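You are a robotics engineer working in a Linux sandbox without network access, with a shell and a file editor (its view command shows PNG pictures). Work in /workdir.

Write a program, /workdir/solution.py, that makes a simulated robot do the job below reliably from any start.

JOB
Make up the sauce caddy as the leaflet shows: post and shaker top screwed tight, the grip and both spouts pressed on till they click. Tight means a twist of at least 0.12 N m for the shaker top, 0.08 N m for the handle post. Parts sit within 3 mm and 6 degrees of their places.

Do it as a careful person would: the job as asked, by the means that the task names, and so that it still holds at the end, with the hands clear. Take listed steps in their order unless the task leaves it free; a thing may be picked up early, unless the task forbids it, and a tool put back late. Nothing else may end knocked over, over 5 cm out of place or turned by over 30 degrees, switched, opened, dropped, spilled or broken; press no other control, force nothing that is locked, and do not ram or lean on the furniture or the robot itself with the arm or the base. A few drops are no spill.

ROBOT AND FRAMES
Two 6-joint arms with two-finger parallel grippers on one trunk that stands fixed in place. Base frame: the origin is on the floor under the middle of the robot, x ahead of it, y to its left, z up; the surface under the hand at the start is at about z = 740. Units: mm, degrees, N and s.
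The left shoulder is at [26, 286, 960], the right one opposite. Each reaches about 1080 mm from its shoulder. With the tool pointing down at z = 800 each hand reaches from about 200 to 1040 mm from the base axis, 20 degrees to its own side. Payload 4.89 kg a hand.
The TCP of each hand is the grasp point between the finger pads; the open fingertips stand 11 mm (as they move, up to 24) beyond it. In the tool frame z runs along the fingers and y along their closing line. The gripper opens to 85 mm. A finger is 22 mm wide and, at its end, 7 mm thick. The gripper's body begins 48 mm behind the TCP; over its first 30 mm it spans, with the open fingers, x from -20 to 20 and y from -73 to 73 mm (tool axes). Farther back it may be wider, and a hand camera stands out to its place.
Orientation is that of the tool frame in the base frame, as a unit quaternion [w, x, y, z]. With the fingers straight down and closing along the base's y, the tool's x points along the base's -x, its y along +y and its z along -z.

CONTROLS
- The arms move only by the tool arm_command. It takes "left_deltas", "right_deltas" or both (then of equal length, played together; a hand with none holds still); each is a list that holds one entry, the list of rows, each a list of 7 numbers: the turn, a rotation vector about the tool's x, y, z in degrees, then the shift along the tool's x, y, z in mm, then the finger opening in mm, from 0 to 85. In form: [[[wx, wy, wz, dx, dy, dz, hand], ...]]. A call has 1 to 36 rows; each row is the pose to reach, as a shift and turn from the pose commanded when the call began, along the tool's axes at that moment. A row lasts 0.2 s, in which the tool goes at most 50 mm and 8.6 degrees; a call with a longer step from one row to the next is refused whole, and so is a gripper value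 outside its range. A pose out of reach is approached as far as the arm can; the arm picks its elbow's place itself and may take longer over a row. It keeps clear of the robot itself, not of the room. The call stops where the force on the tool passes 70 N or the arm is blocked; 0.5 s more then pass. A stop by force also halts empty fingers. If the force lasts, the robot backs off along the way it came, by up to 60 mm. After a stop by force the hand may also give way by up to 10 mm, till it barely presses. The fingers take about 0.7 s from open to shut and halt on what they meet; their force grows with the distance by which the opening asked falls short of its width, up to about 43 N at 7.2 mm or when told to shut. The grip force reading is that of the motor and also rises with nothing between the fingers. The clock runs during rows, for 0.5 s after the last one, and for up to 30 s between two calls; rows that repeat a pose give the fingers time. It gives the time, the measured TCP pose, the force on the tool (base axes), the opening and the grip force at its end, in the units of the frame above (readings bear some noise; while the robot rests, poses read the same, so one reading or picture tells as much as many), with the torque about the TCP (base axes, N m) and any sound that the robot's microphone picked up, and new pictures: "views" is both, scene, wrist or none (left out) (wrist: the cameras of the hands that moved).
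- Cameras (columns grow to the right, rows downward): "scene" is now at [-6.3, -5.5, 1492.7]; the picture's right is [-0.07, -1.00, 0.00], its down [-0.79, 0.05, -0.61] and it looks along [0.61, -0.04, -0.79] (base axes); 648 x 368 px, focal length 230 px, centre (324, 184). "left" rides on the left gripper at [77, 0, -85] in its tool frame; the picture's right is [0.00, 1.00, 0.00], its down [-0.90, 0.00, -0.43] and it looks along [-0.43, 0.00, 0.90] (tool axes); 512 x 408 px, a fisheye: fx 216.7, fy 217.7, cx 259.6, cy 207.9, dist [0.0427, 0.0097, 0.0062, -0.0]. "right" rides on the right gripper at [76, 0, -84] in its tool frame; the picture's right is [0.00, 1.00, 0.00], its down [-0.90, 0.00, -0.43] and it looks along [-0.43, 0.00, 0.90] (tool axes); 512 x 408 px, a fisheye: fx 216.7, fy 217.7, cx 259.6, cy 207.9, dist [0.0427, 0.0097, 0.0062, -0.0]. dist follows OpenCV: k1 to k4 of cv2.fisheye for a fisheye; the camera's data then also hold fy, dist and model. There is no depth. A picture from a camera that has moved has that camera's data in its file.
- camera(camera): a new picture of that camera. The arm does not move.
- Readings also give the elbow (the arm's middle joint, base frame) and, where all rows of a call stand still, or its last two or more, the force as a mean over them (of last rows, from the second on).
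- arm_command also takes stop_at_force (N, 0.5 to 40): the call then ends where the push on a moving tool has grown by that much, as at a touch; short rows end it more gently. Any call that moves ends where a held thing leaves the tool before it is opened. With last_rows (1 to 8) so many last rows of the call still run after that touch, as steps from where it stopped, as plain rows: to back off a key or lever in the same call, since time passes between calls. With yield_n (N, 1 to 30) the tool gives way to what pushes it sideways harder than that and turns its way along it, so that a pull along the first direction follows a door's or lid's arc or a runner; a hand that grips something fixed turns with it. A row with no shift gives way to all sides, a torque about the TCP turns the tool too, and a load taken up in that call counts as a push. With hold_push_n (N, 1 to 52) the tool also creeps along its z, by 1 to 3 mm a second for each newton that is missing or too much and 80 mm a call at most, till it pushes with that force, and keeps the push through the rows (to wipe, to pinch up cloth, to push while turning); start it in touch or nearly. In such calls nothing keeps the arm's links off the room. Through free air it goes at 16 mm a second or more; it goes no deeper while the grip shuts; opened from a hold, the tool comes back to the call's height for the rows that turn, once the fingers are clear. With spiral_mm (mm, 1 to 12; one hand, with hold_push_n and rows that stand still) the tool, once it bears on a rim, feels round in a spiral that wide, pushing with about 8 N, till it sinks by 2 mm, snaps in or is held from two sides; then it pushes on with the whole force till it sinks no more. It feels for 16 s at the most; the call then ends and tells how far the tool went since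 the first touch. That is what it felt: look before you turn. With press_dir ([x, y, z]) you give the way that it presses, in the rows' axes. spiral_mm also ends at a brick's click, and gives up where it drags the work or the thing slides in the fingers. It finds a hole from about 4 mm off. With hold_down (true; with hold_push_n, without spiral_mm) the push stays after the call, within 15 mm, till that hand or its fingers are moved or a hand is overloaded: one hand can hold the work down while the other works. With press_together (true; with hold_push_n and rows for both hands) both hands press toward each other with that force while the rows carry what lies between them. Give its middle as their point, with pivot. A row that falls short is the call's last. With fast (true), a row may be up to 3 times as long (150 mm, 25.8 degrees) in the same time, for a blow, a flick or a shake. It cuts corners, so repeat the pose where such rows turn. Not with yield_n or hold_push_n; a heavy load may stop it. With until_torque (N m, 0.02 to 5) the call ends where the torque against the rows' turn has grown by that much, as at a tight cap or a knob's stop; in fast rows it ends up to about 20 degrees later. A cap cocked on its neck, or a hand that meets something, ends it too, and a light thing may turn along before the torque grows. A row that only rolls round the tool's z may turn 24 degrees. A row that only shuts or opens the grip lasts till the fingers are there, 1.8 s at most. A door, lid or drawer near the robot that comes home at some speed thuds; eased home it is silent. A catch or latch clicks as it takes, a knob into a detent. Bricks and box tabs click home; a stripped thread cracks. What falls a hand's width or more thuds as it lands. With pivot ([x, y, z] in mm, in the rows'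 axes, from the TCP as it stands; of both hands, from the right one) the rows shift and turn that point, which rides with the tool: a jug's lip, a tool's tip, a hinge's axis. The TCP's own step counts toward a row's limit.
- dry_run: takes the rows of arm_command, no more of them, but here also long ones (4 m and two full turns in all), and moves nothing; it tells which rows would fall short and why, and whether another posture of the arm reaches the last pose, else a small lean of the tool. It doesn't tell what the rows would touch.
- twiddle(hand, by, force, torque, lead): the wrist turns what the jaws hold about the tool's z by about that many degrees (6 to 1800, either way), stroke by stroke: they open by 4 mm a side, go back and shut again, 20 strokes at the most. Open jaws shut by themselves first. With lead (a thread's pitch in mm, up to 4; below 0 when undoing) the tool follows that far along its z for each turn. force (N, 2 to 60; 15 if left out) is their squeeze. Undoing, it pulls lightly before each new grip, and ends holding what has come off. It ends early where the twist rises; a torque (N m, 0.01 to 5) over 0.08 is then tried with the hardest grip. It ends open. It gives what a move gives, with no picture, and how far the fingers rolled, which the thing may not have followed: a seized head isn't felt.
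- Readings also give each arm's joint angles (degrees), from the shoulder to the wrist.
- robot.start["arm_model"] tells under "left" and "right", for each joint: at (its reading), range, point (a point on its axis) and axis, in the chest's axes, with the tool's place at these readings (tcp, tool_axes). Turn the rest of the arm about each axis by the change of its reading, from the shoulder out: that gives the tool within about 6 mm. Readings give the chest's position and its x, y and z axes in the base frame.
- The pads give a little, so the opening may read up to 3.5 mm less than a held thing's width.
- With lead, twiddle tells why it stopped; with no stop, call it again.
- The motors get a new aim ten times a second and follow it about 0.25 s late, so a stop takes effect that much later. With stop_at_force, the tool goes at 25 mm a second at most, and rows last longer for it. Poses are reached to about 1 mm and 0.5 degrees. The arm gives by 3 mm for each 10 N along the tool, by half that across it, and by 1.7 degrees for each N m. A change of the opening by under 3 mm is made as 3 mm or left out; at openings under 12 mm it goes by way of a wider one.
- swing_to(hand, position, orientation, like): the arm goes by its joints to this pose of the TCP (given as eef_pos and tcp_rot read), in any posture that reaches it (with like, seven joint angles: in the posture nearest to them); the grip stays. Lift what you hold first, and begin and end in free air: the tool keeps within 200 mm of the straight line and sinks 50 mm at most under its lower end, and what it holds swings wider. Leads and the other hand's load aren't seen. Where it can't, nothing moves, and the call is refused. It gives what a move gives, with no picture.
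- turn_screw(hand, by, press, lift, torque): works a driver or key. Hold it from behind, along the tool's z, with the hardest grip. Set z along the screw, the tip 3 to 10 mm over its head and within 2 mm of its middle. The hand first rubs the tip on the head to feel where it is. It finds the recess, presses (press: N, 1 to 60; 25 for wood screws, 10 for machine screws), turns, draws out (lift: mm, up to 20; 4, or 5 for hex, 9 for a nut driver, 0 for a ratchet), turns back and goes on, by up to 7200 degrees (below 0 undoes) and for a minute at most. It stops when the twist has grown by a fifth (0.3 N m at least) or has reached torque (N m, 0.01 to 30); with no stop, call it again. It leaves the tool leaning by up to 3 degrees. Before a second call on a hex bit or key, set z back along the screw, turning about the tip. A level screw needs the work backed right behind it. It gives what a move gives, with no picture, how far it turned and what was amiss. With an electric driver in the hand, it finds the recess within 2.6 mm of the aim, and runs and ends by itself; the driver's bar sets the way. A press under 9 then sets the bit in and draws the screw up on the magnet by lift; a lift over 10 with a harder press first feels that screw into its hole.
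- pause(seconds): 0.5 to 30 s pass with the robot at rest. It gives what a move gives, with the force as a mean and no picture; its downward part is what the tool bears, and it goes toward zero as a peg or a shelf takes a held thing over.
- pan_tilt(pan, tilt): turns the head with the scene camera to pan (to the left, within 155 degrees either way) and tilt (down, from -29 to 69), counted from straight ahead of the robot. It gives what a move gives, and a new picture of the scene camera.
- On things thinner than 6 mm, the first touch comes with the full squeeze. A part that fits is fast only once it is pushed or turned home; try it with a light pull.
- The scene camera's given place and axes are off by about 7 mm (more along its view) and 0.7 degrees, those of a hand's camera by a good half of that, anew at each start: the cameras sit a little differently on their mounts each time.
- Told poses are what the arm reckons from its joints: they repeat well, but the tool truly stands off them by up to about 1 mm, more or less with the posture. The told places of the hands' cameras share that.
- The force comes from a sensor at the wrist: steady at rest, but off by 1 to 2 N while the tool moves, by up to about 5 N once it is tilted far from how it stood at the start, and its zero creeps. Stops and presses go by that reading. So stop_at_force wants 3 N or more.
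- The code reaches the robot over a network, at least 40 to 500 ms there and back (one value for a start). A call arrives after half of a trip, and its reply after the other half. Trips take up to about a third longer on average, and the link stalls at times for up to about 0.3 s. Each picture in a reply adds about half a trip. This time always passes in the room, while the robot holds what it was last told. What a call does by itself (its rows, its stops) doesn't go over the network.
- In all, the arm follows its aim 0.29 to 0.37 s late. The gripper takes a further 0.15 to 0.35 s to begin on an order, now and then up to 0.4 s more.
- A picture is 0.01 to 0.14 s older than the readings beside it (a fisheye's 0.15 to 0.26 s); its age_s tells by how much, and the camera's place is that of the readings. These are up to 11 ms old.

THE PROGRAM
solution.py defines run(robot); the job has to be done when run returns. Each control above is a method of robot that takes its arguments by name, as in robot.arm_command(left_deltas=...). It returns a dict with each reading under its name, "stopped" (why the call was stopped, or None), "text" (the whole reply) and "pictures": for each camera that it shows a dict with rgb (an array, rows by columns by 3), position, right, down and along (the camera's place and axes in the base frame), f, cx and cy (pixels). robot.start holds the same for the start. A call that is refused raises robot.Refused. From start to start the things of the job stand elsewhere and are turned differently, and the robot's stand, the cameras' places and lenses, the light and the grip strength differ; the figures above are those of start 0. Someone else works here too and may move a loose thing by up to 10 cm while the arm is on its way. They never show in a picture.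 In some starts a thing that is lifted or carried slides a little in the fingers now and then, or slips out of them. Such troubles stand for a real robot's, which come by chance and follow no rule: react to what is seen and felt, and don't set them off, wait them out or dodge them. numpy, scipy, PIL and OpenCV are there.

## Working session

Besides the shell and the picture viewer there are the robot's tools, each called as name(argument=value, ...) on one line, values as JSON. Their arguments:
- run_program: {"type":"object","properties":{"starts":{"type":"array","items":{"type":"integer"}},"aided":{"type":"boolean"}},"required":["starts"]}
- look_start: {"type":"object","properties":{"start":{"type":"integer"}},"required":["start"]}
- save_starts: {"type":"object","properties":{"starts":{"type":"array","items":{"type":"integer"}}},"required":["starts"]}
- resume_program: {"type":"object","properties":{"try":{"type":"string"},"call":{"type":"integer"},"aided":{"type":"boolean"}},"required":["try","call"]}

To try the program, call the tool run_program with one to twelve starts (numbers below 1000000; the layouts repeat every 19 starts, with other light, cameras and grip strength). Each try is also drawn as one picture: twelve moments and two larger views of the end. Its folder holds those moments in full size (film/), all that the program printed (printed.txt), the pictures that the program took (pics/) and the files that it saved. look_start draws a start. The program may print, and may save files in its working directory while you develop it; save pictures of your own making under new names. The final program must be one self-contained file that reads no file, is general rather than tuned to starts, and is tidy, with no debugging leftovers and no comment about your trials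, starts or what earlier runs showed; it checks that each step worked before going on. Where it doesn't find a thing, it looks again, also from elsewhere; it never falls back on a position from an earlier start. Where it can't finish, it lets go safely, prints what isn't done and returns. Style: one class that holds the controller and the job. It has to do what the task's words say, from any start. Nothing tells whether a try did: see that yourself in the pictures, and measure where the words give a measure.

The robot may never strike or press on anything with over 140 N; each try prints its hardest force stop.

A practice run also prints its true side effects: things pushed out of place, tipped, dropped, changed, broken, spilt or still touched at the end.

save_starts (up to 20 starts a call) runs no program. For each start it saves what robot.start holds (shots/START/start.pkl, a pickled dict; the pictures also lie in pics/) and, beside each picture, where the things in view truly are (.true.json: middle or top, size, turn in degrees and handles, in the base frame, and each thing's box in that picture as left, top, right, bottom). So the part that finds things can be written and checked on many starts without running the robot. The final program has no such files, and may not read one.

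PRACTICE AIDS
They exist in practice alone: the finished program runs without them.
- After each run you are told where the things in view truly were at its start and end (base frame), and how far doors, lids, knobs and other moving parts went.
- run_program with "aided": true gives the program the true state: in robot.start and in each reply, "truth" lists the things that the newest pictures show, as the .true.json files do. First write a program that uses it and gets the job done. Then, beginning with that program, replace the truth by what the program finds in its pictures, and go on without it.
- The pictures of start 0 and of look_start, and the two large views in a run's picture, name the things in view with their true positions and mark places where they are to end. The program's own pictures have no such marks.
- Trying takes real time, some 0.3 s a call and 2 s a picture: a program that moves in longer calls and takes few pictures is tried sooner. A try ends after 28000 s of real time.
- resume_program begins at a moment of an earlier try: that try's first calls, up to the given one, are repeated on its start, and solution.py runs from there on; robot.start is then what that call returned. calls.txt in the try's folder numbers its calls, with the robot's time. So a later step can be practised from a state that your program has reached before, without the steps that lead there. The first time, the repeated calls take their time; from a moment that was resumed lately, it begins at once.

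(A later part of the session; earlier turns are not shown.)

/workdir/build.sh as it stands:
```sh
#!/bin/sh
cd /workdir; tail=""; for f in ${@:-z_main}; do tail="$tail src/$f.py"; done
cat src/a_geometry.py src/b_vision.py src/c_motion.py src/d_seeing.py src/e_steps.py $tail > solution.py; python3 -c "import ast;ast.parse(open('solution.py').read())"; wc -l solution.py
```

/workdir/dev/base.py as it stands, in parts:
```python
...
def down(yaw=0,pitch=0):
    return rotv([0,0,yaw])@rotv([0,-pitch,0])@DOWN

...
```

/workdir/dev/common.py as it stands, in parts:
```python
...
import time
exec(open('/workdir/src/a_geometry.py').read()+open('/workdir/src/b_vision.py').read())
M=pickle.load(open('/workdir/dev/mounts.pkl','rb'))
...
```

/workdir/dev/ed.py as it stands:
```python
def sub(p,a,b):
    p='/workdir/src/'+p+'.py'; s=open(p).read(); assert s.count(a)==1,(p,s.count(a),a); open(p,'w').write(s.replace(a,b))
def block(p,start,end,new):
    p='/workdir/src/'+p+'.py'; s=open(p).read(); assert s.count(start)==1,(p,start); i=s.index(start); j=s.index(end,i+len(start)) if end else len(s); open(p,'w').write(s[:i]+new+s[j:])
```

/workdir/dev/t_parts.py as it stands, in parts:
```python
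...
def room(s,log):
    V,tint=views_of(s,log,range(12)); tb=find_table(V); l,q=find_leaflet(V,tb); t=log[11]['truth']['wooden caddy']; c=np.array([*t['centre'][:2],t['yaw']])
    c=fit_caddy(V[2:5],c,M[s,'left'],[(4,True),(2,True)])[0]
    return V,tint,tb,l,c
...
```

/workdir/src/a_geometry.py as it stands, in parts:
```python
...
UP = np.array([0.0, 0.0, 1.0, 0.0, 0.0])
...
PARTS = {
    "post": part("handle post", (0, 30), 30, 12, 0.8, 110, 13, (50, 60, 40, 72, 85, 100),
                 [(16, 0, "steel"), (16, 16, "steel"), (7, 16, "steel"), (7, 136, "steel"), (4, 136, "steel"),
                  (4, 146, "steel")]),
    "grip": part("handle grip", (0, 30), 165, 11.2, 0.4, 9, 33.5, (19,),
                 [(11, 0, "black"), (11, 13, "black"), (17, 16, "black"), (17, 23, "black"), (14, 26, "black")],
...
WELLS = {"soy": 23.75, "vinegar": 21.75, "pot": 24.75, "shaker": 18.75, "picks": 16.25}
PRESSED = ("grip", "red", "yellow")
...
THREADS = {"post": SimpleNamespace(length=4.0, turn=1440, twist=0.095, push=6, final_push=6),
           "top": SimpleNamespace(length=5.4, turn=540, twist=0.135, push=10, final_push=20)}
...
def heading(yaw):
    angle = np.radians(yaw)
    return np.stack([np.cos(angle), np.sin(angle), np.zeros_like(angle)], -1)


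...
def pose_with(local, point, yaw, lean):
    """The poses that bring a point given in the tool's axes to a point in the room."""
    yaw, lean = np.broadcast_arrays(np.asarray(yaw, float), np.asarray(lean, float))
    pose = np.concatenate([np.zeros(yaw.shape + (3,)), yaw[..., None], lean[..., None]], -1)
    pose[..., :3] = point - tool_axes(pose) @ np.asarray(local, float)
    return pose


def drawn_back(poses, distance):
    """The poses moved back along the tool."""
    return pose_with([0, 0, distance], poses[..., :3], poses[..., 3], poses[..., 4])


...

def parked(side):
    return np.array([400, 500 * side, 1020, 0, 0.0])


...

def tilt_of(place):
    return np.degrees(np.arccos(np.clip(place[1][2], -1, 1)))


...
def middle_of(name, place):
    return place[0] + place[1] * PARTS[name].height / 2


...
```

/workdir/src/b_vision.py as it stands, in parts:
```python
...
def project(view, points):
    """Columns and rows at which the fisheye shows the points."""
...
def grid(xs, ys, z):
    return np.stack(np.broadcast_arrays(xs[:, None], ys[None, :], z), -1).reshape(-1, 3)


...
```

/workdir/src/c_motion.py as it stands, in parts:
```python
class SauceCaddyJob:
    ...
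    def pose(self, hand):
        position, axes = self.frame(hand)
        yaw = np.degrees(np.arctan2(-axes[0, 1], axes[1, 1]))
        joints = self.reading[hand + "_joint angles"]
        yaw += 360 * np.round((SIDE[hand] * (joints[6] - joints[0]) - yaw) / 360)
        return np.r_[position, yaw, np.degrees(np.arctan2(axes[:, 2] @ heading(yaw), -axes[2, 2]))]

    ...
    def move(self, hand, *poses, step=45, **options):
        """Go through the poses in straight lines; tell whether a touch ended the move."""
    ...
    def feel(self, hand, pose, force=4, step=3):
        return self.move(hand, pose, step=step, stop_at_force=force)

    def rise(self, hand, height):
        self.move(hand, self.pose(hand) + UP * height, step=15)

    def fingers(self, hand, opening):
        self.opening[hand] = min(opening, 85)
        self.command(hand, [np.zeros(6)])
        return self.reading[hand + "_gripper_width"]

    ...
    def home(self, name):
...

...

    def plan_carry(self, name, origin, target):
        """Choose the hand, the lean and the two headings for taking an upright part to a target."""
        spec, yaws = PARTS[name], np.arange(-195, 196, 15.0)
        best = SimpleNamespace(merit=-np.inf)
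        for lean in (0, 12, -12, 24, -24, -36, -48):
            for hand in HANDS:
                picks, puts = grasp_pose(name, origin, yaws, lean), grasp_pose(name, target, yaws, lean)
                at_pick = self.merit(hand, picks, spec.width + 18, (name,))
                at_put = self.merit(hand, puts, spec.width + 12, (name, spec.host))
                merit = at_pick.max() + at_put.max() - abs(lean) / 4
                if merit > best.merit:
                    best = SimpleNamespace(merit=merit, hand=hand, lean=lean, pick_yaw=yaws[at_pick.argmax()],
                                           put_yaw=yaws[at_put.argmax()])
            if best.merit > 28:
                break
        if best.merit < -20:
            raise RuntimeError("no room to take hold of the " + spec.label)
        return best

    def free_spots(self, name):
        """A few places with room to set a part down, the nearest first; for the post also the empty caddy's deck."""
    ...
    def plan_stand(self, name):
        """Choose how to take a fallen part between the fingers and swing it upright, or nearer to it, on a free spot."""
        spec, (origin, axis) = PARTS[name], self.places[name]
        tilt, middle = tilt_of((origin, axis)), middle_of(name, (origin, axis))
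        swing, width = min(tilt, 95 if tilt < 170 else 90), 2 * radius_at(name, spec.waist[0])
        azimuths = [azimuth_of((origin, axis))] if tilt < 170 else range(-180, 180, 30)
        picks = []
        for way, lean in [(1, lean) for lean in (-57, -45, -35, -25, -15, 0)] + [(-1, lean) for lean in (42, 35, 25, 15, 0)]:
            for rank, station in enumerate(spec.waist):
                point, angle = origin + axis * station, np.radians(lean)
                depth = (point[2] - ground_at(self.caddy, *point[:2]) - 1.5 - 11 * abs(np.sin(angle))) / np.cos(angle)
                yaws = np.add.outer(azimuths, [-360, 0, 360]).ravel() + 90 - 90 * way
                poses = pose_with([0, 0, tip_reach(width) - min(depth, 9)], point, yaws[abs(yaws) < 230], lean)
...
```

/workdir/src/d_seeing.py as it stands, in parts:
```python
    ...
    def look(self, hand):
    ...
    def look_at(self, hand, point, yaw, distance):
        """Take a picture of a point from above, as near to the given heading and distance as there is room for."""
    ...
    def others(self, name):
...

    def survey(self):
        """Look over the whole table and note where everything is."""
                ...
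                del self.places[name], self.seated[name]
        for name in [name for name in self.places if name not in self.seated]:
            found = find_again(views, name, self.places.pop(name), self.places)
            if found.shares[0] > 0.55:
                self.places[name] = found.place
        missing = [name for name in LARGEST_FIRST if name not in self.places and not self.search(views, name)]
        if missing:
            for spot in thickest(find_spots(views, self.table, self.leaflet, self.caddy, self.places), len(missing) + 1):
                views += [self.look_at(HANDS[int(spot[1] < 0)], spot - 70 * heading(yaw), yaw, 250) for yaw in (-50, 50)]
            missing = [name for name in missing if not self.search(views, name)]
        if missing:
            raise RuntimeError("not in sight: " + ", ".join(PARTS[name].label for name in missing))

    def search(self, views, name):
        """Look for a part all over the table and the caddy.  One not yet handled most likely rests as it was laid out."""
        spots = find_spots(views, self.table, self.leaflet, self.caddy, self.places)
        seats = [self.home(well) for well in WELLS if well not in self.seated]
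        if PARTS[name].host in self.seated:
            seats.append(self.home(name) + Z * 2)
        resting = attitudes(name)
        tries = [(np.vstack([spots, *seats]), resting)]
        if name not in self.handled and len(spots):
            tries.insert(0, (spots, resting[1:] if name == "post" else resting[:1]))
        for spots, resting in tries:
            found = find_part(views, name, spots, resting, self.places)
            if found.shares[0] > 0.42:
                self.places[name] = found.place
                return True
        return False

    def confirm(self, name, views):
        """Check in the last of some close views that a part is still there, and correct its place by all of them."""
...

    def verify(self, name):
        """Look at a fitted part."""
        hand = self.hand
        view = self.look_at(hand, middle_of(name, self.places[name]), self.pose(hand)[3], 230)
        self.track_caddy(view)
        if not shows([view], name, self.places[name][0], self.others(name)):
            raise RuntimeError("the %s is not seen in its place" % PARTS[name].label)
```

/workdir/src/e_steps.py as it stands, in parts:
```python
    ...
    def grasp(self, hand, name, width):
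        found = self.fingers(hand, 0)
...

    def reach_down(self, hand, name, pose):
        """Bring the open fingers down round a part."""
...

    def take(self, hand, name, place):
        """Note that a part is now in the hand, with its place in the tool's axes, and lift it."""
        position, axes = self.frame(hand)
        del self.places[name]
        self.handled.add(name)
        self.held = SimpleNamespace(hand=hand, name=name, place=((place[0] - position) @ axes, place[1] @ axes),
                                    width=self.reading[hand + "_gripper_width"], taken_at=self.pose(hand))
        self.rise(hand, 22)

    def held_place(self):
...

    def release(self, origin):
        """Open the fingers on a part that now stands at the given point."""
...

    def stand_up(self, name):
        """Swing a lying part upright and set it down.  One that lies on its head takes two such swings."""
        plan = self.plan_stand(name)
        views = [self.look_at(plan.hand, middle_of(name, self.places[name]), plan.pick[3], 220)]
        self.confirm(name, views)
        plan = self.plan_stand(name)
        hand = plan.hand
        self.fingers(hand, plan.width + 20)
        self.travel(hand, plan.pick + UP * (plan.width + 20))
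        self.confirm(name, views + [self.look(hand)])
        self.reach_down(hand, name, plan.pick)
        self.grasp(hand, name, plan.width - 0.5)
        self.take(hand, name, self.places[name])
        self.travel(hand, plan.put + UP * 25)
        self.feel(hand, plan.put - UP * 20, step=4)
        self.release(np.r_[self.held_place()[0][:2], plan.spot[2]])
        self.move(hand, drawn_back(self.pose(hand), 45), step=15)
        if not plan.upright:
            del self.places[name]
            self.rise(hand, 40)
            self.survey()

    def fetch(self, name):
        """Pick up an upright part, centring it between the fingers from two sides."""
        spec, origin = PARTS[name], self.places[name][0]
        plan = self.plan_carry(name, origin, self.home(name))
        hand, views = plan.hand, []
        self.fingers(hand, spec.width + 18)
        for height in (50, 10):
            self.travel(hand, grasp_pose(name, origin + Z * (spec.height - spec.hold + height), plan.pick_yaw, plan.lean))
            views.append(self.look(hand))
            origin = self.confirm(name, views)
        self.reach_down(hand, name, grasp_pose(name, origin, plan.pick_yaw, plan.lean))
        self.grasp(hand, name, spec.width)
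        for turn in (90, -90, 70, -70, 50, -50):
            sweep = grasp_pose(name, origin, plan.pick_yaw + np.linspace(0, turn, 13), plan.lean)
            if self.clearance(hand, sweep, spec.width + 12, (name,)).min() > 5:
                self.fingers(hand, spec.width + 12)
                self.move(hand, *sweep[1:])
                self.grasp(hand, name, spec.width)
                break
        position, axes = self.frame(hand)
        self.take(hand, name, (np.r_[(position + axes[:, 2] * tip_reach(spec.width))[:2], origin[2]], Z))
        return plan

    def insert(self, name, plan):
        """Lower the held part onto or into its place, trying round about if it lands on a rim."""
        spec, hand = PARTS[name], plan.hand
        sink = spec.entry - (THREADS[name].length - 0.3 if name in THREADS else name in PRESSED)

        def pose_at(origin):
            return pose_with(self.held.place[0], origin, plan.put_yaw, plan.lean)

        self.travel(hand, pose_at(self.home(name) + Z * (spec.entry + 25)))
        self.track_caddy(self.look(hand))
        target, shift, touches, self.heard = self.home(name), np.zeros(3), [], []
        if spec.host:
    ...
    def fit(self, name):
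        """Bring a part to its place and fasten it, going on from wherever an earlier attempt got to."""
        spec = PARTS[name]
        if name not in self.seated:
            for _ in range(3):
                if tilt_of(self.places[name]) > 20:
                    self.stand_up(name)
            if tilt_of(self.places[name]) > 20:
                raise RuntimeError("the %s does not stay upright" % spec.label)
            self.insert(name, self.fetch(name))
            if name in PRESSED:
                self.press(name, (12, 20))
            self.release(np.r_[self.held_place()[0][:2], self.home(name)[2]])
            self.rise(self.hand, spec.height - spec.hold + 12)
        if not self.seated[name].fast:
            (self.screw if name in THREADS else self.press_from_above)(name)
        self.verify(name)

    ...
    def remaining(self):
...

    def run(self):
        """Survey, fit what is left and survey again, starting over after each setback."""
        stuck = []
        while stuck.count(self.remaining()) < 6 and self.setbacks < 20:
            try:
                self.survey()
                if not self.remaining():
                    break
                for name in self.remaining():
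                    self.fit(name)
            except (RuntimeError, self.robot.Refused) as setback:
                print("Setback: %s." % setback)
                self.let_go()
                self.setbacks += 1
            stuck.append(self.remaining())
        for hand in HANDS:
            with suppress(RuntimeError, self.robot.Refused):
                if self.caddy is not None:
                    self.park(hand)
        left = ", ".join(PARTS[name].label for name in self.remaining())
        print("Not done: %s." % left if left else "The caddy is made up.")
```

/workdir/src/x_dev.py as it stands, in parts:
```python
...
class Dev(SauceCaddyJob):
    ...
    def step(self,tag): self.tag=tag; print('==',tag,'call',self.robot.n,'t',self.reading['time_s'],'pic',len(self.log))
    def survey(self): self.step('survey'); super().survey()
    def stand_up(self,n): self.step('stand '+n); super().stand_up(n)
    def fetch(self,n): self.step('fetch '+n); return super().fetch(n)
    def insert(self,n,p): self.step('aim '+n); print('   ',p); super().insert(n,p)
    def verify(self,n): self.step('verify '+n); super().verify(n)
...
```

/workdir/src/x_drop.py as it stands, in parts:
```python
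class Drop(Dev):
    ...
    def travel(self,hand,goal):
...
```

View /tmp/a.png

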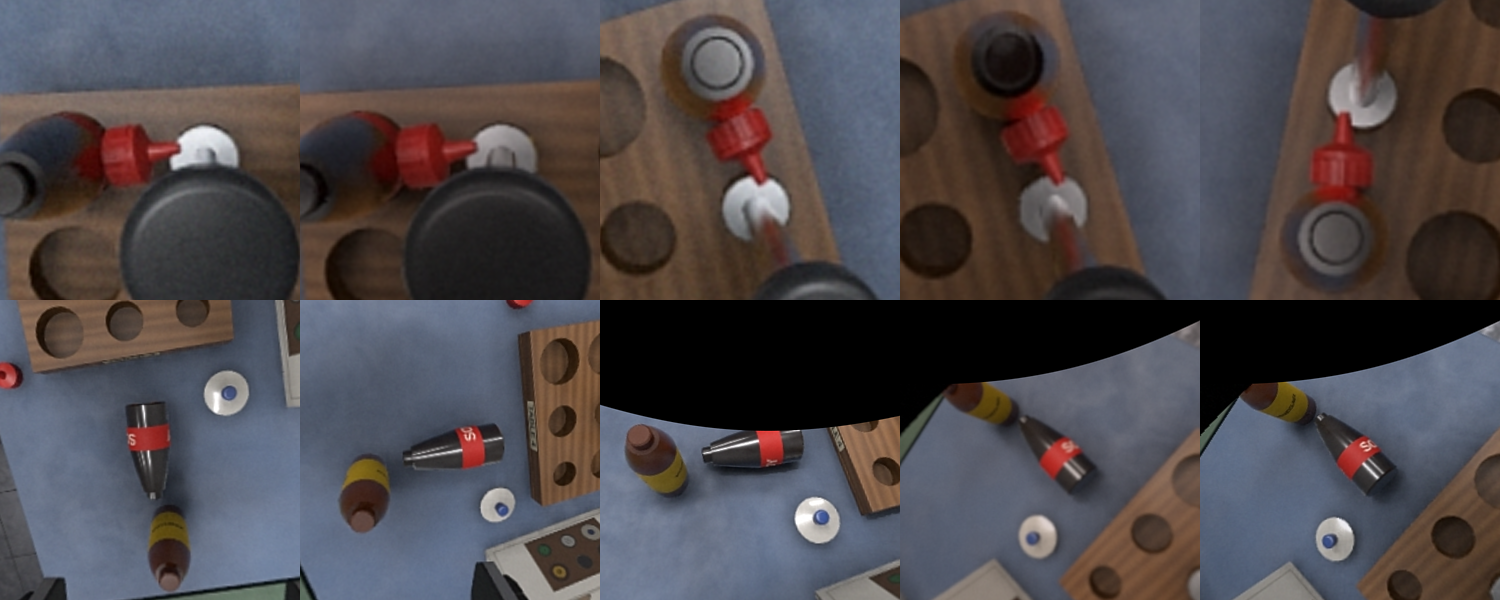

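```bash
cd /workdir/dev; python3 - <<'E'
from ed import *
open('/workdir/src/b_vision.py','a').write('''

def shows_holes(view, point):
    """Whether there are small dark spots round a point, as the shaker top has on its dome but not inside."""
    def lightness(points):
        return map_coordinates(view.tones[2], project(view, points).T[::-1], order=1)

    cells = point + grid(np.arange(-8, 8, 0.5), np.arange(-8, 8, 0.5), 0)
    around = [lightness(cells + step) + lightness(cells - step) for step in 2 * heading(np.arange(0, 180, 45.0))]
    return np.percentile(np.min(around, 0) / 2 - lightness(cells), 97) > 0.03
''')
sub('a_geometry','''def tilt_of(place):''','''def proud(name):
    """How far over its home a part rests before it is screwed or pressed on."""
    return THREADS[name].length if name in THREADS else float(name in PRESSED)


def tilt_of(place):''')
sub('e_steps','sink = spec.entry - (THREADS[name].length - 0.3 if name in THREADS else name in PRESSED)','sink = spec.entry - proud(name)')
sub('d_seeing','seats.append(self.home(name) + Z * 2)','seats.append(self.home(name) + Z * proud(name))')
sub('c_motion','''        if best.merit < -20:
            raise RuntimeError("no room to take hold of the " + spec.label)
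        return best
''','''        return best if best.merit > -20 else None
''')
sub('c_motion','''        if best.merit < -20:
            raise RuntimeError("no room to stand up the " + spec.label)
        return best
''','''        return best if best.merit > -20 else None
''')
sub('c_motion','min(tilt, 95 if tilt < 170 else 90)','min(tilt, 95 if tilt < 170 else 105)')
sub('d_seeing','''    def verify(self, name):''','''    def stands_upright(self, name):
        """Whether a part is the right way up.  Of a shaker top that has been dropped, only a close look tells."""
        if name == "top" and name in self.handled and abs(self.places[name][1][2]) > 0.9:
            middle, half = middle_of(name, self.places[name]), PARTS[name].height / 2
            view = self.look_at(nearer_hand(middle), middle, (0, 60, -60)[self.setbacks % 3], 190)
            axis = Z if shows_holes(view, middle + Z * (half - 1)) else -Z
            self.places[name] = (middle - axis * half, axis)
        return tilt_of(self.places[name]) < 20

    def verify(self, name):''')
sub('d_seeing','HANDS[int(spot[1] < 0)]','nearer_hand(spot)')
sub('a_geometry','''def parked(side):''','''def nearer_hand(point):
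    return "left" if point[1] > 0 else "right"


def parked(side):''')
sub('e_steps','''        del self.places[name]
        self.handled.add(name)
''','''        del self.places[name]
        self.seated.pop(name, None)
        self.handled.add(name)
''')
block('e_steps','    def stand_up(self, name):','        hand, views = plan.hand, []','''    def set_down(self, pose, ground):
        """Carry the held part over to a pose, lower it till it touches, and draw the hand back."""
        hand = self.held.hand
        self.travel(hand, pose + UP * 25)
        self.feel(hand, pose - UP * 20, step=4)
        self.release(np.r_[self.held_place()[0][:2], ground])
        self.move(hand, drawn_back(self.pose(hand), 45), step=15)

    def stand_up(self, name, plan):
        """Swing a lying part upright and set it down.  One that lies on its head takes two such swings."""
        views = [self.look_at(plan.hand, middle_of(name, self.places[name]), plan.pick[3], 220)]
        self.confirm(name, views)
        plan = self.plan_stand(name) or plan
        hand = plan.hand
        self.fingers(hand, plan.width + 20)
        self.travel(hand, plan.pick + UP * (plan.width + 20))
        self.confirm(name, views + [self.look(hand)])
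        self.reach_down(hand, name, plan.pick)
        self.grasp(hand, name, plan.width - 0.5)
        self.take(hand, name, self.places[name])
        self.set_down(plan.put, plan.spot[2])
        if not plan.upright:
            del self.places[name]
            self.rise(hand, 40)
            self.survey()

    def set_aside(self, name, crowd):
        """Take an upright part to a free spot away from a given point."""
        for spot in sorted(self.free_spots(name), key=lambda spot: -min(np.linalg.norm(spot - crowd), 200)):
            plan = self.plan_carry(name, spot)
            if plan:
                self.fetch(name, plan)
                self.set_down(pose_with(self.held.place[0], spot, plan.put_yaw, plan.lean), spot[2])
                return True
        return False

    def make_room(self, name):
        """Set aside the loose part that hems another one in most, even if it has to come out of its well."""
        middle, hosts = middle_of(name, self.places[name]), [PARTS[other].host for other in self.seated]
        gaps = {other: np.linalg.norm((origin - middle)[:2]) - PARTS[other].height
                for other, (origin, axis) in self.others(name).items()
                if axis[2] > 0.9 and (other not in self.seated or other in WELLS and other not in hosts)}
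        if not any(gaps[other] < 70 and self.set_aside(other, middle) for other in sorted(gaps, key=gaps.get)):
            raise RuntimeError("no room to take hold of the " + PARTS[name].label)

    def prepare(self, name):
        """Get a part upright and free to be taken; return the plan for carrying it to its place."""
        for _ in range(6):
            upright = self.stands_upright(name)
            plan = self.plan_carry(name, self.home(name)) if upright else self.plan_stand(name)
            if not plan:
                self.make_room(name)
            elif not upright:
                self.stand_up(name, plan)
            else:
                return plan
        raise RuntimeError("the %s does not come to stand free" % PARTS[name].label)

    def fetch(self, name, plan):
        """Pick up an upright part, centring it between the fingers from two sides."""
        spec, origin = PARTS[name], self.places[name][0]
''')
sub('e_steps','''origin[2]], Z))
        return plan
''','''origin[2]], Z))
''')
sub('c_motion','''    def plan_carry(self, name, origin, target):
        """Choose the hand, the lean and the two headings for taking an upright part to a target."""
        spec, yaws = PARTS[name], np.arange(-195, 196, 15.0)
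''','''    def plan_carry(self, name, target):
        """Choose the hand, the lean and the two headings for taking an upright part to a target, if there is room."""
        spec, origin, yaws = PARTS[name], self.places[name][0], np.arange(-195, 196, 15.0)
''')
sub('e_steps','''            for _ in range(3):
                if tilt_of(self.places[name]) > 20:
                    self.stand_up(name)
            if tilt_of(self.places[name]) > 20:
                raise RuntimeError("the %s does not stay upright" % spec.label)
            self.insert(name, self.fetch(name))
''','''            plan = self.prepare(name)
            if self.remaining()[0] != name:  # what had to leave its well goes back first
                self.set_aside(name, self.home(name))
                return
            self.fetch(name, plan)
            self.insert(name, plan)
''')
sub('e_steps','''                for name in self.remaining():
                    self.fit(name)
''','''                for _ in range(len(PARTS) + 4):
                    if self.remaining():
                        self.fit(self.remaining()[0])
''')
sub('x_dev','''    def stand_up(self,n): self.step('stand '+n); super().stand_up(n)
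    def fetch(self,n): self.step('fetch '+n); return super().fetch(n)
''','''    def stand_up(self,n,p): self.step('stand '+n); super().stand_up(n,p)
    def fetch(self,n,p): self.step('fetch '+n); super().fetch(n,p)
    def set_aside(self,n,p): r=super().set_aside(n,p); print('  aside',n,r,self.places.get(n,[0])[0]); return r
''')
E
cd /workdir; ./build.sh x_dev; grep -n "def fit" -A22 src/e_steps.py
```

```text
1496 solution.py
202:    def fit(self, name):
203-        """Bring a part to its place and fasten it, going on from wherever an earlier attempt got to."""
204-        spec = PARTS[name]
205-        if name not in self.seated:
206-            plan = self.prepare(name)
207-            if self.remaining()[0] != name:  # what had to leave its well goes back first
208-                self.set_aside(name, self.home(name))
209-                return
210-            self.fetch(name, plan)
211-            self.insert(name, plan)
212-            if name in PRESSED:
213-                self.press(name, (12, 20))
214-            self.release(np.r_[self.held_place()[0][:2], self.home(name)[2]])
215-            self.rise(self.hand, spec.height - spec.hold + 12)
216-        if not self.seated[name].fast:
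217-            (self.screw if name in THREADS else self.press_from_above)(name)
218-        self.verify(name)
219-
220-    def let_go(self):
221-        """Put a part that is still in the air back where it was taken, open the fingers and lift both hands clear."""
222-        if self.held and self.held.name in self.seated:
223-            self.places[self.held.name] = (self.home(self.held.name), Z)
224-        elif self.held:
```

resume_program(try="runs/033_start34", call=213, aided=true)

```text
start 34: the program ran to its end; ended at 917 s after 358 calls; force stops 0; side effects: none; picture: runs/034_start34/film.png
truly, at the start (base frame, mm): wooden caddy middle [687.0, -67.0, 761.0], turned -2.0 degrees; soy bottle middle [773.0, -281.0, 794.0], turned 154.0 degrees; vinegar bottle middle [688.0, -327.0, 799.0], turned -4.0 degrees; chilli pot middle [770.0, 67.0, 766.0], turned -139.0 degrees; pepper shaker middle [782.0, 212.0, 776.0], turned -85.0 degrees; toothpick holder middle [659.0, 118.0, 776.0], turned -42.0 degrees; chilli pot lid middle [779.0, -187.0, 754.0], turned 45.0 degrees; handle post middle [603.0, -196.0, 751.0], turned 171.0 degrees; handle grip middle [628.0, 50.0, 753.0], turned -86.0 degrees; red spout middle [540.0, -117.0, 756.0], turned -135.0 degrees; yellow spout middle [547.0, 46.0, 756.0], turned -22.0 degrees; shaker top middle [699.0, 188.0, 749.0], turned 155.0 degrees; caddy leaflet middle [916.0, -5.0, 883.0], turned -90.0 degrees; clay lid middle [745.0, -513.0, 754.0], turned -90.0 degrees; light switch rocker middle [986.0, 100.0, 1243.0], turned to 7.0 degrees (shut -7.0, open 7.0); tea tray middle [560.0, -655.0, 747.0], turned 0.0 degrees
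truly, at the end (base frame, mm): wooden caddy middle [660.0, -74.0, 761.0], turned 0.0 degrees; soy bottle middle [681.0, -265.0, 763.0], turned -27.0 degrees; vinegar bottle middle [688.0, -329.0, 799.0], turned -1.0 degrees; chilli pot middle [770.0, 67.0, 766.0], turned -139.0 degrees; pepper shaker middle [782.0, 212.0, 776.0], turned -85.0 degrees; toothpick holder middle [659.0, 118.0, 776.0], turned -42.0 degrees; chilli pot lid middle [773.0, -239.0, 754.0], turned 18.0 degrees; handle post middle [660.0, -44.0, 843.0], turned -25.0 degrees; handle grip middle [660.0, -44.0, 918.0], turned 173.0 degrees; red spout middle [540.0, -117.0, 756.0], turned -135.0 degrees; yellow spout middle [547.0, 46.0, 756.0], turned -22.0 degrees; shaker top middle [699.0, 188.0, 749.0], turned 155.0 degrees; tea tray middle [560.0, -655.0, 747.0], turned 0.0 degrees; tea strainer middle [745.0, -600.0, 765.0], turned -90.0 degrees; clay lid middle [745.0, -513.0, 754.0], turned -90.0 degrees
truly, parts that move: light switch rocker turns from -7 (shut) to 7 (open) degrees: 7 at the start, 7 to 7 on the way, 7 at the end; door lever turns from 0 (shut) to 40 (open) degrees: -0 at the start, -0 to -0 on the way, -0 at the end
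Setback: not in sight: handle grip.
  in survey 66 right [ 758.2 -111.3  928.    49.7    0.2] []
Setback: not in sight: shaker top, handle grip.
  in survey 132 right [ 800.2 -165.3  927.5   49.9    0.1] []
Setback: the fingers closed to 0.0 mm, not on the handle post.
  in fetch post 187 left [697.1 188.2 874.1   0.3   0. ] []
Setback: not in sight: handle grip.
  in survey 244 right [ 667.4 -302.7  897.    50.1    0.2] []
Setback: the right hand fell short.
  in survey 296 right [ 738.9 -127.1  919.7  -49.3    1.7] []
Setback: not in sight: shaker top.
  in survey 354 left [801.1 183.9 897.6  49.7  -0. ] []
Not done: handle post, handle grip, soy bottle, vinegar bottle, red spout, yellow spout, chilli pot, pepper shaker, toothpick holder, shaker top, chilli pot lid.
cpu 70 pecks {}
```

```bash
cd /workdir/dev; python3 - <<'E'
from ed import *
sub('d_seeing','spot - 70 * heading(yaw), yaw, 250)','spot - 70 * heading(yaw), yaw, 280)')
E
cd /workdir; ./build.sh x_dev x_drop
```

```text
1521 solution.py
```

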